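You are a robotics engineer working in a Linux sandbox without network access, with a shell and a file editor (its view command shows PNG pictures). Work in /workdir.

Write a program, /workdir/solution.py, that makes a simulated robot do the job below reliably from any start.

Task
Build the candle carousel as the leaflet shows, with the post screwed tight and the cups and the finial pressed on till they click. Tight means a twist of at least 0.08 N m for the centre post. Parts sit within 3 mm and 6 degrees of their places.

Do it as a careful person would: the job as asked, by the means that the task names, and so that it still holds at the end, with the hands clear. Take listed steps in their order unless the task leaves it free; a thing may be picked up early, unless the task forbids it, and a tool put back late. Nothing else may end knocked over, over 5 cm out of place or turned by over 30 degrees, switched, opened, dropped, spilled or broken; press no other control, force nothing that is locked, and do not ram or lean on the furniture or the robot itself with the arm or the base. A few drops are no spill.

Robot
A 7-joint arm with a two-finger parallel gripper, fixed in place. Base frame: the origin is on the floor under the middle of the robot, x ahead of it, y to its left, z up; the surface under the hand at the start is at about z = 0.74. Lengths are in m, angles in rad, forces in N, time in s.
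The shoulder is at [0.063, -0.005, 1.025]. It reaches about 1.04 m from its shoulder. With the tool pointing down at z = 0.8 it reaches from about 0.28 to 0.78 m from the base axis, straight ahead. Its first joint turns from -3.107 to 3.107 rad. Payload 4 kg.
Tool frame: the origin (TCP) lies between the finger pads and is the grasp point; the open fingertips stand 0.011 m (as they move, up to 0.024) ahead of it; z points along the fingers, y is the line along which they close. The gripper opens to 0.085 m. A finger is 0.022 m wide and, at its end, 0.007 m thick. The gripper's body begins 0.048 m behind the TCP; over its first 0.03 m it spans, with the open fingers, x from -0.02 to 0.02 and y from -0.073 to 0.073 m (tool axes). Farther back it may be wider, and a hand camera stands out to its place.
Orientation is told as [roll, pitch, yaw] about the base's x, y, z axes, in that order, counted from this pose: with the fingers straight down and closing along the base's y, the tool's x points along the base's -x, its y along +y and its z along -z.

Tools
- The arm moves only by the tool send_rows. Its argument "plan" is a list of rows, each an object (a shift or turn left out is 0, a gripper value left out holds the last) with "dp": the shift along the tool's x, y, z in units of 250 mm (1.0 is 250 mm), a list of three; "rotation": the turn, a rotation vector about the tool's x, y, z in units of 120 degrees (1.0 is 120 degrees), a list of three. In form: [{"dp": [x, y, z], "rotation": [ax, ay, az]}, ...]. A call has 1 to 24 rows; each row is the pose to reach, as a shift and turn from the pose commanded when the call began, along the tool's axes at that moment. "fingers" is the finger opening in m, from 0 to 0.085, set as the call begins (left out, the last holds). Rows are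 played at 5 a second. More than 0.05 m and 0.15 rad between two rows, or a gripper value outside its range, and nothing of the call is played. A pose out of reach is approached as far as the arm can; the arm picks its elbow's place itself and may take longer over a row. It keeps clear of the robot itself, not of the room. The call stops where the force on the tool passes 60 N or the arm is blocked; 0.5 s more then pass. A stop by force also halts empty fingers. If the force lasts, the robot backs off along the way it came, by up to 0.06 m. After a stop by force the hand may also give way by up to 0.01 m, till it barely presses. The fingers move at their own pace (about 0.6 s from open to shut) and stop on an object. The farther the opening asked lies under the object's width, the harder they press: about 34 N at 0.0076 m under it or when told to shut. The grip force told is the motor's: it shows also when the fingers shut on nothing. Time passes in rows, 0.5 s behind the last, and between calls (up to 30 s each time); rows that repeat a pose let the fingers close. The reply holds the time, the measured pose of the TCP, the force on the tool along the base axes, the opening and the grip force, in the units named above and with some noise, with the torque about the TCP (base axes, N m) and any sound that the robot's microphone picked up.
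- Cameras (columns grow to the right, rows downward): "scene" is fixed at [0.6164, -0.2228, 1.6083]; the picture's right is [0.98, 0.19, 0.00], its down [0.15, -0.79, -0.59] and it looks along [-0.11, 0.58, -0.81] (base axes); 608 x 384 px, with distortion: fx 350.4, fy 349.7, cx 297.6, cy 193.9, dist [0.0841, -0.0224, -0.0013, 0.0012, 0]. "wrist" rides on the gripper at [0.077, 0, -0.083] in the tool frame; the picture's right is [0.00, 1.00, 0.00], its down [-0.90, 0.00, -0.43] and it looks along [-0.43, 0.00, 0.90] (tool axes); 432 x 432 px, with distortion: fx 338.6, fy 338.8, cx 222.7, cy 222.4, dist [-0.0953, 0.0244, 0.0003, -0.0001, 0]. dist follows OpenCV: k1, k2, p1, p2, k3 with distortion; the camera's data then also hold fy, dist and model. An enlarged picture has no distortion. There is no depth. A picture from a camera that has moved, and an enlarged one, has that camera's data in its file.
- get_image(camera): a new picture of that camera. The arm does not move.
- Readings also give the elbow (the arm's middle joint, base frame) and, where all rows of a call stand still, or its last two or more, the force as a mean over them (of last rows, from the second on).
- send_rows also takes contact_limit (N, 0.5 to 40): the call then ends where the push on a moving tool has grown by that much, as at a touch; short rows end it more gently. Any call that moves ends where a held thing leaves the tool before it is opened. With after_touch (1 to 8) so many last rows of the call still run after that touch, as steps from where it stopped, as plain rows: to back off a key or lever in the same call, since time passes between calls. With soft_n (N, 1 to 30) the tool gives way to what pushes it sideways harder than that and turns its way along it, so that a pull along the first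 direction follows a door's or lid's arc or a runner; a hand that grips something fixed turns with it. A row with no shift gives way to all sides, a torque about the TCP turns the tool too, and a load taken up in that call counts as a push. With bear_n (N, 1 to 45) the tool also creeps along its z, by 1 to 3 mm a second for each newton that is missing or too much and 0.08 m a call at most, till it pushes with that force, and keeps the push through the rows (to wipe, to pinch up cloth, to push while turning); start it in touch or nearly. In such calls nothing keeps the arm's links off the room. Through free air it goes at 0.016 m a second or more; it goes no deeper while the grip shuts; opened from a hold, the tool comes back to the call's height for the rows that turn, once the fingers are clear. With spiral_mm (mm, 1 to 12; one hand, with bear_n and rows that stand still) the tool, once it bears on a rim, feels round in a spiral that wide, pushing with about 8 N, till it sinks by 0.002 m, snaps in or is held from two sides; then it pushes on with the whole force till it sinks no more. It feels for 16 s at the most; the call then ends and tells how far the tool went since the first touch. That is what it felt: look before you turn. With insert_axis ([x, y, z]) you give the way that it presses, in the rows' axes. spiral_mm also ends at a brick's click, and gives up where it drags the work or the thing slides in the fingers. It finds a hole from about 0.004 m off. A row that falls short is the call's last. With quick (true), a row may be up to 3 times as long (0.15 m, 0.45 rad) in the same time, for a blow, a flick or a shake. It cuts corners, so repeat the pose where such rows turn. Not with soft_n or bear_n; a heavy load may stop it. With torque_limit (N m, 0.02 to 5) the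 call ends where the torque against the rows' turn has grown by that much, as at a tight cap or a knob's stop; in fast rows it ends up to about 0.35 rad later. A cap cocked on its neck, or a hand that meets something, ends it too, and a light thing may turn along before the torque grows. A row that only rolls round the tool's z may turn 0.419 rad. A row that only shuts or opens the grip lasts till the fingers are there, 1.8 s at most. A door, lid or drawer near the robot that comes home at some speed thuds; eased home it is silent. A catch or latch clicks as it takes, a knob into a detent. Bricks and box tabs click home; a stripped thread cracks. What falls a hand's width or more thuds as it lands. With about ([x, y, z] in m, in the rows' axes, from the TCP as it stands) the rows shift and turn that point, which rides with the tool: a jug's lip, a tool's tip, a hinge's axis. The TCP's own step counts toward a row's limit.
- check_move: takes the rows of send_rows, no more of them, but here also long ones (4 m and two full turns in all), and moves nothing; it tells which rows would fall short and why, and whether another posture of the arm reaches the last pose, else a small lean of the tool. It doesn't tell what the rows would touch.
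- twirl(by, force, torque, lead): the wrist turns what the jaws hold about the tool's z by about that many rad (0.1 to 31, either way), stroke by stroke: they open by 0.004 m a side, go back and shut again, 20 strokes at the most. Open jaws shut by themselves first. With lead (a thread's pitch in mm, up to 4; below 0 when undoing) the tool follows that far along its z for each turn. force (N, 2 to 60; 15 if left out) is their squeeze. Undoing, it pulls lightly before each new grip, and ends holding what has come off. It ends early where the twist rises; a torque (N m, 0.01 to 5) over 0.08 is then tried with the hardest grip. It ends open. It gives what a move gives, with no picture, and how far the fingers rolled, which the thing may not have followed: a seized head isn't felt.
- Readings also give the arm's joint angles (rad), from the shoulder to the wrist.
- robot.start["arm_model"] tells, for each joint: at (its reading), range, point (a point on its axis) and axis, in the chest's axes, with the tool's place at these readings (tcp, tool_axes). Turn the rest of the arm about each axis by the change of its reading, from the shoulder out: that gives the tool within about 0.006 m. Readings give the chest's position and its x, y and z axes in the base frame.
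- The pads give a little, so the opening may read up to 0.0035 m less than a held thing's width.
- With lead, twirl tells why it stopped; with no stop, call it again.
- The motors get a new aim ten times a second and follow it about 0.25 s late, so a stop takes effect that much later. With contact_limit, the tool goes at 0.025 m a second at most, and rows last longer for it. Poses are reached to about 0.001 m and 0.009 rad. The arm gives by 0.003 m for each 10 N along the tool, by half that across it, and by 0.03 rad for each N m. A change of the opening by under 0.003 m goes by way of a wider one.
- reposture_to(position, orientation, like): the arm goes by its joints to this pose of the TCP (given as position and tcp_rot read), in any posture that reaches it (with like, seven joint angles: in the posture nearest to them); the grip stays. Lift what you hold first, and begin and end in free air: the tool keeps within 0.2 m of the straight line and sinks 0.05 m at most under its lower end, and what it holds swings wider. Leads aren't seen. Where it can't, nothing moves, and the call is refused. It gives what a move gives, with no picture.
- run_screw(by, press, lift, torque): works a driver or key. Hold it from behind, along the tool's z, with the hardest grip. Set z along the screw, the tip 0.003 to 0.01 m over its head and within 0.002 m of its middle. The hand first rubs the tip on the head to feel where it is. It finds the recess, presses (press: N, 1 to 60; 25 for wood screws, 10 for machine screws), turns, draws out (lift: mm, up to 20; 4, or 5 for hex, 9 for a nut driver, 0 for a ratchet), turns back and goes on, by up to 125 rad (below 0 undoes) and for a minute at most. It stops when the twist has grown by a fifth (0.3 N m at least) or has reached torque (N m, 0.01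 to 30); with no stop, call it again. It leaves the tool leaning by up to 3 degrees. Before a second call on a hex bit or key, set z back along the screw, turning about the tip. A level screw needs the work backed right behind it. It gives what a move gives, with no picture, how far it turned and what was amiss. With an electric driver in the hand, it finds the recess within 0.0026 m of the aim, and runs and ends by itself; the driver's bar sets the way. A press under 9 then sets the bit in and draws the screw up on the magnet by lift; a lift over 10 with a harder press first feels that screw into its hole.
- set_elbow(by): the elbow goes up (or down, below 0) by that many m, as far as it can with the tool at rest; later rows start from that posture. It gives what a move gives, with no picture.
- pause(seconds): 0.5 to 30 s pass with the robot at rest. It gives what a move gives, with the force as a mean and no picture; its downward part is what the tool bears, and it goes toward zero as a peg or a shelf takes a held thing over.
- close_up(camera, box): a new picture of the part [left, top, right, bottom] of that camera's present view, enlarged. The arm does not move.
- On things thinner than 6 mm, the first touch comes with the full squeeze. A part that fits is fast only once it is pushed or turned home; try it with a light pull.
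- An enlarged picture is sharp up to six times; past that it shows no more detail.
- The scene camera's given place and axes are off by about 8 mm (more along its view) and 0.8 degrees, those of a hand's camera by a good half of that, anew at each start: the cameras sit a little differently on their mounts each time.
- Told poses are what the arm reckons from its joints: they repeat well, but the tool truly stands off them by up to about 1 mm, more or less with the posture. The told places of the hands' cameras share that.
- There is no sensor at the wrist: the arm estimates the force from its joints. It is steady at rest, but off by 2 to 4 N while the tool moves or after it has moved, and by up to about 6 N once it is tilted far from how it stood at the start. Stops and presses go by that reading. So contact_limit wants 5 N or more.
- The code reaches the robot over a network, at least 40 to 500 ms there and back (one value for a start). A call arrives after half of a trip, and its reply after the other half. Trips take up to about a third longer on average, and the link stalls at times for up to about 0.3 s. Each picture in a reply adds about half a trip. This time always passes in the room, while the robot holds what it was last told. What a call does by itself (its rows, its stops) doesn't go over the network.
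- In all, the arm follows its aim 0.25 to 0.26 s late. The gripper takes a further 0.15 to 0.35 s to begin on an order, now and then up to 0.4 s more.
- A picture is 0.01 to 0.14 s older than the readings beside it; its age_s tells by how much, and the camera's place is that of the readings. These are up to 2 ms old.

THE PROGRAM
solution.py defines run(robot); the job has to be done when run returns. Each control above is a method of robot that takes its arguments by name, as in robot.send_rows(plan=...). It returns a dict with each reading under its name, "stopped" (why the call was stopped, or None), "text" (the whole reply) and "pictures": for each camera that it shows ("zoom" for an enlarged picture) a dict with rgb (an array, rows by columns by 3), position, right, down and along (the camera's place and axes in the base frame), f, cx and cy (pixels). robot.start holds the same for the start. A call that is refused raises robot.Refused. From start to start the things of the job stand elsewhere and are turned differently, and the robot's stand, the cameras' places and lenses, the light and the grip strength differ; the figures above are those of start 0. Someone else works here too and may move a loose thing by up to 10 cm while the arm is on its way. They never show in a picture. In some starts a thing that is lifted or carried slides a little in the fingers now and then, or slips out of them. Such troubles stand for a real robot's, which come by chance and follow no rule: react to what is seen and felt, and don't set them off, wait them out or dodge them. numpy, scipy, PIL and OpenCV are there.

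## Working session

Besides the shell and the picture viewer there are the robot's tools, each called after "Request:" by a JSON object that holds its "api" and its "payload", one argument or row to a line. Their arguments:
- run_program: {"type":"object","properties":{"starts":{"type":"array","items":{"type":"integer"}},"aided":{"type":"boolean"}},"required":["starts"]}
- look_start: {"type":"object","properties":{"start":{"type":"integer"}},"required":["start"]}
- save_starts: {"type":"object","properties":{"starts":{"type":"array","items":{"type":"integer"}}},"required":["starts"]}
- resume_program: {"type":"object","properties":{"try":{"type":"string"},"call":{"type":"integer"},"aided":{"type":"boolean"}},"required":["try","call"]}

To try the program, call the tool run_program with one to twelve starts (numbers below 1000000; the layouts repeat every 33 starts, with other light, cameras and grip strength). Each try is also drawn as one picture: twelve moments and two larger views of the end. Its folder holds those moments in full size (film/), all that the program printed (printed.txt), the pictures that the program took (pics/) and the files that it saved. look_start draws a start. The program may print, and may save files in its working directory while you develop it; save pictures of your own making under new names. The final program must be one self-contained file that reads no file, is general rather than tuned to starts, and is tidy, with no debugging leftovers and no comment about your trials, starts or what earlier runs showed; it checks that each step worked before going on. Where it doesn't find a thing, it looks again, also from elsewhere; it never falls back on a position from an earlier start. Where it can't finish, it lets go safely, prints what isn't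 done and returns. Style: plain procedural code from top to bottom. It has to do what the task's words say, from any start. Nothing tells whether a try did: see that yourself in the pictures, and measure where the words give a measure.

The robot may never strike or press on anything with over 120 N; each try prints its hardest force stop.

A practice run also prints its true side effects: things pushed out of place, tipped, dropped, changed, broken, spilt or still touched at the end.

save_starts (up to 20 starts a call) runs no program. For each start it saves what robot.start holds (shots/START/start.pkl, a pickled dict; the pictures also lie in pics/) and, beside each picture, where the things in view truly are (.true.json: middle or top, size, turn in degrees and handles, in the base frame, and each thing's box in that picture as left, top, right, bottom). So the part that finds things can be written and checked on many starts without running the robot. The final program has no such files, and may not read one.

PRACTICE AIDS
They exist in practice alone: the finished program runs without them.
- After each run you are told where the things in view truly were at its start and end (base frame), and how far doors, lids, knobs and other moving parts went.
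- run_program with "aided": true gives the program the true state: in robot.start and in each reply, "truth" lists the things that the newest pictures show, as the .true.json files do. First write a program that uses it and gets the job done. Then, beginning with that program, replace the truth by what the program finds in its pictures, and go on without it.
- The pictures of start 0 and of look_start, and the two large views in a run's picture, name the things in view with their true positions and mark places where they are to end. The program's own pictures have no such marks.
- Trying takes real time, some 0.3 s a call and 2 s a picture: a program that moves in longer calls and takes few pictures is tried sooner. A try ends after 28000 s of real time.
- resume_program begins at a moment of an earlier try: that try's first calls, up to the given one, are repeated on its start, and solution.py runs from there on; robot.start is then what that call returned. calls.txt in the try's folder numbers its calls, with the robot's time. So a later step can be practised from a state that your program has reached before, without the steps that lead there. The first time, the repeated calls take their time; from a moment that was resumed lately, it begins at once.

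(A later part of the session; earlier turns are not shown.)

Request:
{"api": "run_program", "payload": {
  "starts": [81,82,83,84,85,108,109,110,112,134,137,140],
  "aided": true
}}

```text
start 81: the program ran to its end; ended at 1552 s after 751 calls; force stops 0; side effects: cr light1 on the floor; picture: runs/033_start81/film.png
truly, at the start (base frame, m): carousel foot middle [0.279, 0.48, 0.754], turned -101.0 degrees; tealight middle [0.454, 0.331, 0.749], turned 88.0 degrees; tealight middle [0.361, 0.628, 0.749], turned -133.0 degrees; tealight middle [0.26, 0.789, 0.749], turned -40.0 degrees; carousel fan middle [0.718, 0.262, 0.783], turned -51.0 degrees; hanging drop middle [0.542, 0.228, 0.777], turned -46.0 degrees; hanging drop middle [0.573, 0.195, 0.777], turned -46.0 degrees; hanging drop middle [0.604, 0.162, 0.778], turned -46.0 degrees; brass cup middle [0.507, 0.474, 0.752], turned 93.0 degrees; brass cup middle [0.455, 0.548, 0.752], turned -26.0 degrees; brass cup middle [0.328, 0.747, 0.752], turned 145.0 degrees; centre post middle [0.633, 0.393, 0.822], turned -51.0 degrees; flame finial middle [0.527, 0.279, 0.758], turned 146.0 degrees; drop block middle [0.573, 0.195, 0.757], turned -46.0 degrees
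truly, at the end (base frame, m): carousel foot middle [0.279, 0.48, 0.754], turned -101.0 degrees; tealight middle [0.261, 0.533, 0.781], turned -126.0 degrees; tealight middle [0.271, 0.786, 0.749], turned -27.0 degrees; carousel fan middle [0.718, 0.262, 0.783], turned -51.0 degrees; hanging drop middle [0.542, 0.228, 0.777], turned -46.0 degrees; hanging drop middle [0.573, 0.195, 0.777], turned -46.0 degrees; hanging drop middle [0.604, 0.162, 0.778], turned -46.0 degrees; brass cup middle [0.261, 0.533, 0.768], turned 118.0 degrees; brass cup middle [0.334, 0.469, 0.768], turned 180.0 degrees; centre post middle [0.279, 0.48, 0.826], turned -43.0 degrees; flame finial middle [0.527, 0.279, 0.758], turned 146.0 degrees; wooden lid middle [0.402, 0.925, 0.819], turned -51.0 degrees; wooden lid middle [0.352, 1.01, 0.819], turned -37.0 degrees; candle middle [0.402, 0.925, 0.78], turned -51.0 degrees; candle middle [0.352, 1.01, 0.78], turned -37.0 degrees; leaflet middle [0.636, 0.644, 0.873], turned -47.0 degrees
Trying again: the cup slipped out of the fingers
Trying again: the cup slipped out of the fingers
Trying again: the cup slipped out of the fingers
Trying again: the tealight slipped out of the fingers
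Trying again: the tealight slipped out of the fingers
Trying again: the tealight is not where it was
Trying again: the tealight is not where it was
Trying again: the tealight is not where it was
Trying again: the tealight is not where it was
Trying again: the tealight slipped out of the fingers
Trying again: the tealight is not where it was
Not done: tealight 2, tealight 3; the tealight is not where it was.

start 82: the program ran to its end; ended at 126 s after 79 calls; force stops 0; side effects: none; picture: runs/033_start82/film.png
truly, at the start (base frame, m): carousel foot middle [0.503, 0.278, 0.754], turned 131.0 degrees; tealight middle [0.354, 0.529, 0.749], turned 151.0 degrees; tealight middle [0.305, 0.599, 0.749], turned -133.0 degrees; tealight middle [0.419, 0.564, 0.749], turned 24.0 degrees; carousel fan middle [0.785, 0.115, 0.783], turned -55.0 degrees; hanging drop middle [0.53, 0.073, 0.777], turned -18.0 degrees; hanging drop middle [0.573, 0.059, 0.777], turned -18.0 degrees; hanging drop middle [0.616, 0.044, 0.778], turned -18.0 degrees; brass cup middle [0.242, 0.406, 0.752], turned -30.0 degrees; brass cup middle [0.498, 0.468, 0.752], turned 126.0 degrees; brass cup middle [0.177, 0.318, 0.752], turned -103.0 degrees; centre post middle [0.709, 0.251, 0.822], turned -55.0 degrees; flame finial middle [0.721, -0.08, 0.758], turned 141.0 degrees; drop block middle [0.572, 0.059, 0.757], turned -18.0 degrees
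truly, at the end (base frame, m): carousel foot middle [0.503, 0.278, 0.754], turned 131.0 degrees; tealight middle [0.354, 0.529, 0.749], turned 151.0 degrees; tealight middle [0.305, 0.599, 0.749], turned -133.0 degrees; tealight middle [0.419, 0.564, 0.749], turned 24.0 degrees; carousel fan middle [0.785, 0.115, 0.783], turned -55.0 degrees; hanging drop middle [0.53, 0.073, 0.777], turned -18.0 degrees; hanging drop middle [0.573, 0.059, 0.777], turned -18.0 degrees; hanging drop middle [0.616, 0.044, 0.778], turned -18.0 degrees; brass cup middle [0.242, 0.406, 0.752], turned -30.0 degrees; brass cup middle [0.498, 0.468, 0.752], turned 126.0 degrees; brass cup middle [0.177, 0.318, 0.752], turned -103.0 degrees; centre post middle [0.709, 0.251, 0.822], turned -55.0 degrees; flame finial middle [0.721, -0.08, 0.758], turned 141.0 degrees
Trying again: the arm did not get where it was sent
Trying again: the arm did not get where it was sent
Trying again: the arm did not get where it was sent
Trying again: the arm did not get where it was sent
Trying again: the arm did not get where it was sent
Trying again: the arm did not get where it was sent
Trying again: the arm did not get where it was sent
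Not done: post 1, cup 1, cup 2, cup 3, tealight 1, tealight 2, tealight 3; the arm did not get where it was sent.

start 83: the program ran to its end; ended at 622 s after 131 calls; force stops 0; side effects: none; picture: runs/033_start83/film.png
truly, at the start (base frame, m): carousel foot middle [0.479, 0.188, 0.754], turned 46.0 degrees; tealight middle [0.364, 0.353, 0.749], turned -9.0 degrees; tealight middle [0.59, 0.341, 0.749], turned -37.0 degrees; tealight middle [0.388, 0.44, 0.749], turned 42.0 degrees; carousel fan middle [0.924, 0.082, 0.783], turned -48.0 degrees; hanging drop middle [0.716, 0.094, 0.777], turned -69.0 degrees; hanging drop middle [0.732, 0.051, 0.777], turned -69.0 degrees; hanging drop middle [0.747, 0.009, 0.778], turned -69.0 degrees; brass cup middle [0.635, 0.447, 0.752], turned 63.0 degrees; brass cup middle [0.49, 0.467, 0.752], turned -62.0 degrees; brass cup middle [0.378, 0.524, 0.752], turned 17.0 degrees; centre post middle [0.832, 0.208, 0.822], turned -48.0 degrees; flame finial middle [0.712, 0.286, 0.758], turned -36.0 degrees; drop block middle [0.732, 0.052, 0.757], turned -69.0 degrees
truly, at the end (base frame, m): carousel foot middle [0.478, 0.187, 0.754], turned -141.0 degrees; tealight middle [0.364, 0.353, 0.749], turned -9.0 degrees; tealight middle [0.59, 0.341, 0.749], turned -37.0 degrees; tealight middle [0.388, 0.44, 0.749], turned 42.0 degrees; carousel fan middle [0.924, 0.082, 0.783], turned -48.0 degrees; hanging drop middle [0.716, 0.094, 0.777], turned -69.0 degrees; hanging drop middle [0.732, 0.051, 0.777], turned -69.0 degrees; hanging drop middle [0.747, 0.009, 0.778], turned -69.0 degrees; brass cup middle [0.635, 0.447, 0.752], turned 63.0 degrees; brass cup middle [0.49, 0.467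, 0.752], turned -62.0 degrees; brass cup middle [0.378, 0.524, 0.752], turned 17.0 degrees; centre post middle [0.478, 0.187, 0.826], turned 132.0 degrees; flame finial middle [0.712, 0.286, 0.758], turned -36.0 degrees; drop block middle [0.732, 0.052, 0.757], turned -69.0 degrees
Trying again: the post does not come tight
Trying again: the carousel is not where it was
Trying again: the foot is not to be seen
Trying again: the foot is not to be seen
Trying again: the foot is not to be seen
Trying again: the foot is not to be seen
Trying again: the foot is not to be seen
Not done: post 1, cup 1, cup 2, cup 3, tealight 1, tealight 2, tealight 3; the foot is not to be seen.

start 84: the program ran to its end; ended at 589 s after 173 calls; force stops 0; side effects: none; picture: runs/033_start84/film.png
truly, at the start (base frame, m): carousel foot middle [0.45, 0.382, 0.754], turned -54.0 degrees; tealight middle [0.319, 0.537, 0.749], turned -15.0 degrees; tealight middle [0.29, 0.265, 0.749], turned -59.0 degrees; tealight middle [0.256, 0.629, 0.749], turned -145.0 degrees; carousel fan middle [0.685, 0.108, 0.783], turned -49.0 degrees; hanging drop middle [0.48, 0.216, 0.777], turned -50.0 degrees; hanging drop middle [0.509, 0.181, 0.777], turned -50.0 degrees; hanging drop middle [0.538, 0.146, 0.778], turned -50.0 degrees; brass cup middle [0.144, 0.62, 0.752], turned -149.0 degrees; brass cup middle [0.218, 0.569, 0.752], turned 78.0 degrees; brass cup middle [0.388, 0.747, 0.752], turned -4.0 degrees; centre post middle [0.594, 0.235, 0.822], turned -49.0 degrees; flame finial middle [0.49, 0.09, 0.758], turned 58.0 degrees
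truly, at the end (base frame, m): carousel foot middle [0.512, 0.244, 0.794], turned -54.0 degrees; tealight middle [0.319, 0.537, 0.749], turned -15.0 degrees; tealight middle [0.29, 0.265, 0.749], turned -59.0 degrees; tealight middle [0.256, 0.629, 0.749], turned -145.0 degrees; carousel fan middle [0.685, 0.108, 0.783], turned -49.0 degrees; hanging drop middle [0.536, 0.136, 0.777], turned -48.0 degrees; brass cup middle [0.144, 0.62, 0.752], turned -149.0 degrees; brass cup middle [0.218, 0.569, 0.752], turned 78.0 degrees; brass cup middle [0.388, 0.747, 0.752], turned -4.0 degrees; centre post middle [0.525, 0.277, 0.857], turned -36.0 degrees; flame finial middle [0.49, 0.09, 0.758], turned 58.0 degrees; drop block middle [0.507, 0.169, 0.757], turned -47.0 degrees; peg board middle [0.657, 0.163, 0.76], turned -49.0 degrees; leaflet middle [0.621, 0.541, 0.873], turned -51.0 degrees
Trying again: the post does not come tight
Trying again: the carousel is not where it was
Trying again: the post slipped out of the fingers
Trying again: the carousel is not where it was
Trying again: the post slipped out of the fingers
Trying again: the carousel is not where it was
Trying again: the post slipped out of the fingers
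Not done: post 1, cup 1, cup 2, cup 3, tealight 1, tealight 2, tealight 3; the post slipped out of the fingers.

start 85: the program ran to its end; ended at 1359 s after 638 calls; force stops 0; side effects: cr cup1 was dropped, not set down; cr cup2 was dropped, not set down; picture: runs/033_start85/film.png
truly, at the start (base frame, m): carousel foot middle [0.574, 0.331, 0.754], turned 155.0 degrees; tealight middle [0.364, 0.345, 0.749], turned 125.0 degrees; tealight middle [0.304, 0.625, 0.749], turned 124.0 degrees; tealight middle [0.435, 0.221, 0.749], turned -158.0 degrees; carousel fan middle [0.889, 0.107, 0.783], turned -52.0 degrees; hanging drop middle [0.511, 0.09, 0.777], turned -37.0 degrees; hanging drop middle [0.547, 0.063, 0.777], turned -37.0 degrees; hanging drop middle [0.583, 0.035, 0.778], turned -37.0 degrees; brass cup middle [0.502, 0.603, 0.752], turned 113.0 degrees; brass cup middle [0.412, 0.412, 0.752], turned 166.0 degrees; brass cup middle [0.413, 0.568, 0.752], turned -75.0 degrees; centre post middle [0.804, 0.238, 0.822], turned -52.0 degrees; flame finial middle [0.698, -0.012, 0.758], turned 14.0 degrees; drop block middle [0.547, 0.063, 0.757], turned -37.0 degrees; peg board middle [0.863, 0.164, 0.76], turned -52.0 degrees
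truly, at the end (base frame, m): carousel foot middle [0.574, 0.331, 0.754], turned 155.0 degrees; tealight middle [0.551, 0.28, 0.781], turned 82.0 degrees; tealight middle [0.542, 0.377, 0.781], turned 12.0 degrees; tealight middle [0.63, 0.336, 0.781], turned 102.0 degrees; carousel fan middle [0.889, 0.107, 0.783], turned -52.0 degrees; hanging drop middle [0.511, 0.09, 0.777], turned -37.0 degrees; hanging drop middle [0.547, 0.063, 0.777], turned -37.0 degrees; hanging drop middle [0.583, 0.035, 0.778], turned -37.0 degrees; brass cup middle [0.542, 0.377, 0.768], turned 73.0 degrees; brass cup middle [0.63, 0.336, 0.768], turned -15.0 degrees; brass cup middle [0.551, 0.28, 0.768], turned -48.0 degrees; centre post middle [0.574, 0.331, 0.826], turned -45.0 degrees; flame finial middle [0.698, -0.012, 0.758], turned 14.0 degrees; drop block middle [0.547, 0.063, 0.757], turned -37.0 degrees; leaflet middle [0.82, 0.496, 0.873], turned -46.0 degrees
Trying again: the post slipped out of the fingers
Trying again: the cup slipped out of the fingers
Trying again: the cup slipped out of the fingers
Trying again: the cup slipped out of the fingers
Trying again: the tealight slipped out of the fingers
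Trying again: the tealight slipped out of the fingers
Trying again: the tealight slipped out of the fingers
Trying again: the tealight slipped out of the fingers
The carousel is built.

start 108: the program ran to its end; ended at 1377 s after 577 calls; force stops 0; side effects: none; picture: runs/033_start108/film.png
truly, at the start (base frame, m): carousel foot middle [0.406, 0.43, 0.754], turned -43.0 degrees; tealight middle [0.509, 0.554, 0.749], turned 111.0 degrees; tealight middle [0.421, 0.633, 0.749], turned 68.0 degrees; tealight middle [0.299, 0.607, 0.749], turned -174.0 degrees; carousel fan middle [0.715, 0.228, 0.783], turned -45.0 degrees; hanging drop middle [0.481, 0.195, 0.777], turned -25.0 degrees; hanging drop middle [0.521, 0.175, 0.777], turned -25.0 degrees; hanging drop middle [0.562, 0.155, 0.778], turned -25.0 degrees; brass cup middle [0.172, 0.626, 0.752], turned -52.0 degrees; brass cup middle [0.252, 0.349, 0.752], turned 70.0 degrees; brass cup middle [0.091, 0.685, 0.752], turned -112.0 degrees; centre post middle [0.617, 0.348, 0.822], turned -45.0 degrees; flame finial middle [0.42, 0.231, 0.758], turned 134.0 degrees; drop block middle [0.521, 0.175, 0.757], turned -25.0 degrees; peg board middle [0.684, 0.281, 0.76], turned -45.0 degrees
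truly, at the end (base frame, m): carousel foot middle [0.406, 0.43, 0.754], turned -43.0 degrees; tealight middle [0.351, 0.443, 0.781], turned -111.0 degrees; tealight middle [0.423, 0.377, 0.781], turned 113.0 degrees; tealight middle [0.443, 0.471, 0.781], turned -109.0 degrees; carousel fan middle [0.715, 0.228, 0.783], turned -45.0 degrees; hanging drop middle [0.481, 0.195, 0.777], turned -25.0 degrees; hanging drop middle [0.521, 0.175, 0.777], turned -25.0 degrees; hanging drop middle [0.562, 0.155, 0.778], turned -25.0 degrees; brass cup middle [0.351, 0.443, 0.768], turned 174.0 degrees; brass cup middle [0.422, 0.377, 0.768], turned 135.0 degrees; brass cup middle [0.444, 0.471, 0.768], turned 96.0 degrees; centre post middle [0.406, 0.43, 0.826], turned -42.0 degrees; flame finial middle [0.42, 0.231, 0.758], turned 134.0 degrees; drop block middle [0.521, 0.175, 0.757], turned -25.0 degrees; leaflet middle [0.694, 0.579, 0.873], turned -42.0 degrees; peg board middle [0.684, 0.281, 0.76], turned -45.0 degrees
Trying again: the cup slipped out of the fingers
Trying again: the cup slipped out of the fingers
Trying again: the cup slipped out of the fingers
Trying again: the cup slipped out of the fingers
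Trying again: the tealight slipped out of the fingers
Trying again: the tealight slipped out of the fingers
Trying again: the tealight slipped out of the fingers
Trying again: the tealight slipped out of the fingers
The carousel is built.

start 109: the program ran to its end; ended at 1776 s after 825 calls; force stops 0; side effects: cr light0 on the floor; cr cup2 was dropped, not set down; cr cup1 was dropped, not set down; cr cup0 was dropped, not set down; picture: runs/033_start109/film.png
truly, at the start (base frame, m): carousel foot middle [0.374, -0.037, 0.754], turned 7.0 degrees; tealight middle [0.338, 0.223, 0.749], turned 130.0 degrees; tealight middle [0.484, -0.176, 0.749], turned -99.0 degrees; tealight middle [0.618, 0.034, 0.749], turned -52.0 degrees; carousel fan middle [0.6, -0.304, 0.783], turned -91.0 degrees; hanging drop middle [0.409, -0.191, 0.777], turned -105.0 degrees; hanging drop middle [0.397, -0.234, 0.777], turned -105.0 degrees; hanging drop middle [0.385, -0.278, 0.778], turned -105.0 degrees; brass cup middle [0.694, 0.214, 0.752], turned -3.0 degrees; brass cup middle [0.523, -0.073, 0.752], turned 123.0 degrees; brass cup middle [0.586, 0.106, 0.752], turned 81.0 degrees; centre post middle [0.617, -0.149, 0.822], turned -91.0 degrees; flame finial middle [0.465, -0.396, 0.758], turned 24.0 degrees; wooden lid middle [0.838, 0.37, 0.819], turned -96.0 degrees
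truly, at the end (base frame, m): carousel foot middle [0.373, -0.036, 0.754], turned 6.0 degrees; tealight middle [0.222, 0.29, 0.009], turned -77.0 degrees; tealight middle [0.368, 0.02, 0.781], turned 166.0 degrees; tealight middle [0.328, -0.07, 0.781], turned -34.0 degrees; carousel fan middle [0.6, -0.304, 0.783], turned -91.0 degrees; hanging drop middle [0.409, -0.191, 0.777], turned -105.0 degrees; hanging drop middle [0.397, -0.234, 0.777], turned -105.0 degrees; hanging drop middle [0.385, -0.278, 0.778], turned -105.0 degrees; brass cup middle [0.425, -0.059, 0.768], turned -116.0 degrees; brass cup middle [0.367, 0.019, 0.768], turned 125.0 degrees; brass cup middle [0.328, -0.069, 0.768], turned 149.0 degrees; centre post middle [0.373, -0.036, 0.826], turned -80.0 degrees; flame finial middle [0.465, -0.396, 0.758], turned 24.0 degrees
Trying again: the cup slipped out of the fingers
Trying again: the cup slipped out of the fingers
Trying again: the cup slipped out of the fingers
Trying again: the tealight slipped out of the fingers
Trying again: the tealight slipped out of the fingers
Trying again: the tealight slipped out of the fingers
Trying again: the tealight slipped out of the fingers
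Trying again: the tealight is not where it was
Trying again: no tealight is to be seen
Trying again: no tealight is to be seen
Trying again: the tealight is not where it was
Trying again: no tealight is to be seen
Trying again: the tealight is not where it was
Trying again: the tealight is not where it was
Trying again: no tealight is to be seen
Not done: tealight 3; no tealight is to be seen.

start 110: the program ran to its end; ended at 1445 s after 653 calls; force stops 0; side effects: none; picture: runs/033_start110/film.png
truly, at the start (base frame, m): carousel foot middle [0.576, 0.206, 0.754], turned -40.0 degrees; tealight middle [0.398, 0.41, 0.749], turned -159.0 degrees; tealight middle [0.591, 0.395, 0.749], turned -97.0 degrees; tealight middle [0.388, 0.571, 0.749], turned -171.0 degrees; carousel fan middle [0.858, 0.016, 0.783], turned -50.0 degrees; hanging drop middle [0.661, 0.028, 0.777], turned -44.0 degrees; hanging drop middle [0.693, -0.004, 0.777], turned -44.0 degrees; hanging drop middle [0.725, -0.036, 0.778], turned -44.0 degrees; brass cup middle [0.425, 0.299, 0.752], turned -154.0 degrees; brass cup middle [0.532, 0.454, 0.752], turned -152.0 degrees; brass cup middle [0.362, 0.233, 0.752], turned -126.0 degrees; centre post middle [0.769, 0.144, 0.822], turned -50.0 degrees; flame finial middle [0.6, -0.018, 0.758], turned -30.0 degrees; drop block middle [0.693, -0.004, 0.757], turned -44.0 degrees
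truly, at the end (base frame, m): carousel foot middle [0.576, 0.207, 0.754], turned -40.0 degrees; tealight middle [0.521, 0.216, 0.781], turned 151.0 degrees; tealight middle [0.612, 0.25, 0.781], turned -77.0 degrees; tealight middle [0.595, 0.154, 0.781], turned -95.0 degrees; carousel fan middle [0.858, 0.016, 0.783], turned -49.0 degrees; hanging drop middle [0.661, 0.028, 0.777], turned -44.0 degrees; hanging drop middle [0.693, -0.004, 0.777], turned -44.0 degrees; hanging drop middle [0.725, -0.036, 0.778], turned -44.0 degrees; brass cup middle [0.595, 0.154, 0.768], turned -157.0 degrees; brass cup middle [0.521, 0.216, 0.768], turned -31.0 degrees; brass cup middle [0.612, 0.25, 0.768], turned 26.0 degrees; centre post middle [0.576, 0.207, 0.826], turned -60.0 degrees; flame finial middle [0.6, -0.018, 0.758], turned -30.0 degrees; drop block middle [0.693, -0.004, 0.757], turned -44.0 degrees; peg board middle [0.83, 0.071, 0.76], turned -49.0 degrees; leaflet middle [0.761, 0.457, 0.873], turned -44.0 degrees
Trying again: the cup slipped out of the fingers
Trying again: the cup slipped out of the fingers
Trying again: the cup slipped out of the fingers
Trying again: the tealight slipped out of the fingers
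Trying again: the tealight slipped out of the fingers
Trying again: the tealight slipped out of the fingers
Trying again: the tealight slipped out of the fingers
The carousel is built.

start 112: the program ran to its end; ended at 1454 s after 667 calls; force stops 0; side effects: none; picture: runs/033_start112/film.png
truly, at the start (base frame, m): carousel foot middle [0.377, -0.072, 0.754], turned -4.0 degrees; tealight middle [0.429, 0.162, 0.749], turned 154.0 degrees; tealight middle [0.649, -0.014, 0.749], turned 11.0 degrees; tealight middle [0.587, 0.189, 0.749], turned 49.0 degrees; carousel fan middle [0.568, -0.383, 0.783], turned -94.0 degrees; hanging drop middle [0.367, -0.228, 0.777], turned -117.0 degrees; hanging drop middle [0.346, -0.268, 0.777], turned -117.0 degrees; hanging drop middle [0.325, -0.308, 0.778], turned -117.0 degrees; brass cup middle [0.581, 0.0, 0.752], turned 109.0 degrees; brass cup middle [0.397, 0.3, 0.752], turned 5.0 degrees; brass cup middle [0.506, 0.142, 0.752], turned 157.0 degrees; centre post middle [0.594, -0.229, 0.822], turned -94.0 degrees; flame finial middle [0.497, -0.212, 0.758], turned 9.0 degrees; wooden lid middle [0.838, 0.32, 0.819], turned -96.0 degrees
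truly, at the end (base frame, m): carousel foot middle [0.378, -0.071, 0.754], turned -4.0 degrees; tealight middle [0.424, -0.103, 0.781], turned 175.0 degrees; tealight middle [0.382, -0.016, 0.781], turned -15.0 degrees; tealight middle [0.327, -0.095, 0.781], turned -136.0 degrees; carousel fan middle [0.568, -0.383, 0.783], turned -94.0 degrees; hanging drop middle [0.368, -0.231, 0.785], turned -141.0 degrees; hanging drop middle [0.346, -0.268, 0.777], turned -117.0 degrees; hanging drop middle [0.325, -0.308, 0.778], turned -117.0 degrees; brass cup middle [0.424, -0.103, 0.768], turned -166.0 degrees; brass cup middle [0.382, -0.016, 0.768], turned -26.0 degrees; brass cup middle [0.327, -0.096, 0.768], turned 33.0 degrees; centre post middle [0.378, -0.071, 0.826], turned -79.0 degrees; flame finial middle [0.497, -0.212, 0.758], turned 9.0 degrees; drop block middle [0.346, -0.268, 0.757], turned -117.0 degrees; peg board middle [0.587, -0.324, 0.76], turned -94.0 degrees; leaflet middle [0.802, -0.032, 0.873], turned -86.0 degrees
Trying again: the cup slipped out of the fingers
Trying again: the cup slipped out of the fingers
Trying again: the tealight slipped out of the fingers
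Trying again: the tealight slipped out of the fingers
Trying again: the tealight slipped out of the fingers
Trying again: the tealight slipped out of the fingers
The carousel is built.

start 134: the program ran to its end; ended at 1411 s after 655 calls; force stops 0; side effects: none; picture: runs/033_start134/film.png
truly, at the start (base frame, m): carousel foot middle [0.442, -0.067, 0.754], turned 99.0 degrees; tealight middle [0.33, 0.115, 0.749], turned 127.0 degrees; tealight middle [0.64, 0.202, 0.749], turned -7.0 degrees; tealight middle [0.529, 0.112, 0.749], turned 42.0 degrees; carousel fan middle [0.603, -0.406, 0.783], turned -92.0 degrees; hanging drop middle [0.431, -0.296, 0.777], turned -66.0 degrees; hanging drop middle [0.449, -0.338, 0.777], turned -66.0 degrees; hanging drop middle [0.467, -0.379, 0.778], turned -66.0 degrees; brass cup middle [0.531, 0.203, 0.752], turned 66.0 degrees; brass cup middle [0.444, 0.236, 0.752], turned -142.0 degrees; brass cup middle [0.632, -0.102, 0.752], turned -41.0 degrees; centre post middle [0.622, -0.251, 0.822], turned -92.0 degrees; flame finial middle [0.435, -0.232, 0.758], turned -177.0 degrees
truly, at the end (base frame, m): carousel foot middle [0.442, -0.067, 0.754], turned 99.0 degrees; tealight middle [0.477, -0.11, 0.781], turned -125.0 degrees; tealight middle [0.462, -0.014, 0.781], turned -58.0 degrees; tealight middle [0.387, -0.076, 0.781], turned -86.0 degrees; carousel fan middle [0.603, -0.406, 0.783], turned -92.0 degrees; hanging drop middle [0.431, -0.296, 0.777], turned -66.0 degrees; hanging drop middle [0.449, -0.338, 0.777], turned -66.0 degrees; hanging drop middle [0.467, -0.379, 0.778], turned -66.0 degrees; brass cup middle [0.461, -0.014, 0.768], turned 16.0 degrees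; brass cup middle [0.386, -0.076, 0.768], turned -100.0 degrees; brass cup middle [0.477, -0.11, 0.768], turned 83.0 degrees; centre post middle [0.442, -0.067, 0.826], turned -76.0 degrees; flame finial middle [0.435, -0.232, 0.758], turned -177.0 degrees; drop block middle [0.449, -0.338, 0.757], turned -66.0 degrees; leaflet middle [0.8, -0.066, 0.873], turned -93.0 degrees; peg board middle [0.62, -0.346, 0.76], turned -92.0 degrees
Trying again: the cup slipped out of the fingers
Trying again: the cup slipped out of the fingers
Trying again: the cup slipped out of the fingers
Trying again: the tealight slipped out of the fingers
Trying again: the tealight slipped out of the fingers
Trying again: the tealight slipped out of the fingers
Trying again: the tealight slipped out of the fingers
The carousel is built.

start 137: the program ran to its end; ended at 955 s after 451 calls; force stops 0; side effects: none; picture: runs/033_start137/film.png
truly, at the start (base frame, m): carousel foot middle [0.529, 0.375, 0.754], turned -38.0 degrees; tealight middle [0.199, 0.556, 0.749], turned -43.0 degrees; tealight middle [0.327, 0.215, 0.749], turned -119.0 degrees; tealight middle [0.392, 0.274, 0.749], turned 138.0 degrees; carousel fan middle [0.814, 0.132, 0.783], turned -39.0 degrees; hanging drop middle [0.464, 0.214, 0.777], turned -46.0 degrees; hanging drop middle [0.495, 0.181, 0.777], turned -46.0 degrees; hanging drop middle [0.527, 0.148, 0.778], turned -46.0 degrees; brass cup middle [0.423, 0.489, 0.752], turned -80.0 degrees; brass cup middle [0.195, 0.375, 0.752], turned 82.0 degrees; brass cup middle [0.293, 0.457, 0.752], turned 144.0 degrees; centre post middle [0.702, 0.24, 0.822], turned -39.0 degrees; flame finial middle [0.693, 0.081,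 0.758], turned -81.0 degrees; drop block middle [0.495, 0.182, 0.757], turned -46.0 degrees
truly, at the end (base frame, m): carousel foot middle [0.529, 0.375, 0.754], turned -38.0 degrees; tealight middle [0.55, 0.323, 0.781], turned 79.0 degrees; tealight middle [0.474, 0.383, 0.781], turned -54.0 degrees; tealight middle [0.564, 0.419, 0.781], turned 132.0 degrees; carousel fan middle [0.814, 0.132, 0.783], turned -38.0 degrees; hanging drop middle [0.464, 0.214, 0.777], turned -46.0 degrees; hanging drop middle [0.495, 0.181, 0.777], turned -46.0 degrees; hanging drop middle [0.527, 0.148, 0.778], turned -46.0 degrees; brass cup middle [0.474, 0.383, 0.768], turned -35.0 degrees; brass cup middle [0.55, 0.323, 0.768], turned 179.0 degrees; brass cup middle [0.564, 0.419, 0.768], turned 98.0 degrees; centre post middle [0.529, 0.375, 0.826], turned -45.0 degrees; flame finial middle [0.693, 0.081, 0.758], turned -81.0 degrees
Trying again: the cup slipped out of the fingers
Trying again: the cup slipped out of the fingers
Trying again: the cup slipped out of the fingers
Trying again: the tealight slipped out of the fingers
Trying again: the tealight slipped out of the fingers
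Trying again: the tealight slipped out of the fingers
Trying again: the tealight slipped out of the fingers
The carousel is built.

start 140: the program ran to its end; ended at 1260 s after 574 calls; force stops 0; side effects: none; picture: runs/033_start140/film.png
truly, at the start (base frame, m): carousel foot middle [0.536, -0.016, 0.754], turned -109.0 degrees; tealight middle [0.468, 0.128, 0.749], turned 178.0 degrees; tealight middle [0.326, 0.11, 0.749], turned 56.0 degrees; tealight middle [0.406, 0.233, 0.749], turned -152.0 degrees; carousel fan middle [0.596, -0.444, 0.783], turned -80.0 degrees; hanging drop middle [0.448, -0.174, 0.777], turned -110.0 degrees; hanging drop middle [0.432, -0.216, 0.777], turned -110.0 degrees; hanging drop middle [0.416, -0.259, 0.778], turned -110.0 degrees; brass cup middle [0.332, -0.063, 0.752], turned -128.0 degrees; brass cup middle [0.653, 0.263, 0.752], turned 42.0 degrees; brass cup middle [0.604, 0.356, 0.752], turned -145.0 degrees; centre post middle [0.584, -0.289, 0.822], turned -80.0 degrees; flame finial middle [0.614, -0.193, 0.758], turned -175.0 degrees
truly, at the end (base frame, m): carousel foot middle [0.535, -0.014, 0.754], turned -109.0 degrees; tealight middle [0.525, 0.041, 0.781], turned -171.0 degrees; tealight middle [0.588, -0.032, 0.781], turned -127.0 degrees; tealight middle [0.493, -0.051, 0.781], turned -75.0 degrees; carousel fan middle [0.596, -0.444, 0.783], turned -80.0 degrees; hanging drop middle [0.448, -0.174, 0.777], turned -110.0 degrees; hanging drop middle [0.432, -0.216, 0.777], turned -110.0 degrees; hanging drop middle [0.416, -0.259, 0.778], turned -110.0 degrees; brass cup middle [0.493, -0.051, 0.768], turned -36.0 degrees; brass cup middle [0.588, -0.032,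 0.768], turned 87.0 degrees; brass cup middle [0.524, 0.041, 0.768], turned 129.0 degrees; centre post middle [0.535, -0.014, 0.826], turned -61.0 degrees; flame finial middle [0.614, -0.193, 0.758], turned -175.0 degrees
Trying again: the cup slipped out of the fingers
Trying again: the cup slipped out of the fingers
Trying again: the cup slipped out of the fingers
Trying again: the tealight slipped out of the fingers
Trying again: the tealight slipped out of the fingers
Trying again: the tealight slipped out of the fingers
The carousel is built.
```

```bash
cd /workdir; ls runs | tail -15; wc -l dev/src/*; cat dev/s.sh; cat dev/l.sh
```

```text
031_start79
031_start99
032_start107
033_start108
033_start109
033_start110
033_start112
033_start134
033_start137
033_start140
033_start81
033_start82
033_start83
033_start84
033_start85
  225 dev/src/1_head.py
  512 dev/src/2_vision.py
  276 dev/src/3_motion.py
  169 dev/src/4_survey.py
  663 dev/src/5_build.py
  108 dev/src/6_main.py
 1953 total
#!/bin/bash
for d in runs/$(printf %03d $1)_start${2:-*}; do echo "== $d"; grep -E "PRINT|SLID|NOT|>>" $d/log.txt | grep -v -E ">> heard: snap w|row [0-9]+: touch w|touch \| heard: snap w|snap \| stopped in row [0-9]+: touch|fingers rolled|arm can: row 1 w|N w 0|slipped out|heard: thud|>> (heard: snap . )?stops so far: [0-9]+ w" | sed -E 's/ sc [0-9.]+ / /; s/np.float64//; s/ q \[.*//; s/Trying again: //' | cut -c1-230; done
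#!/bin/bash
# l.sh run start from-regex to-regex
awk "/$3/{p=1} p{print} p&&/$4/{exit}" runs/$(printf %03d $1)_start$2/log.txt | grep -v -E "centred|free z|row [0-9]+: touch w| held \[" | awk '/examined/{if(++n%3) next} {print}' | sed -E 's/ q \[.*//; s/np.float64//g; s/ yaw [-0-9.]+//g; s/ sc 0.00//; s/ +/ /g; s/^\[[0-9]+ (c[0-9]+)\]/\1/' | cut -c1-170
```

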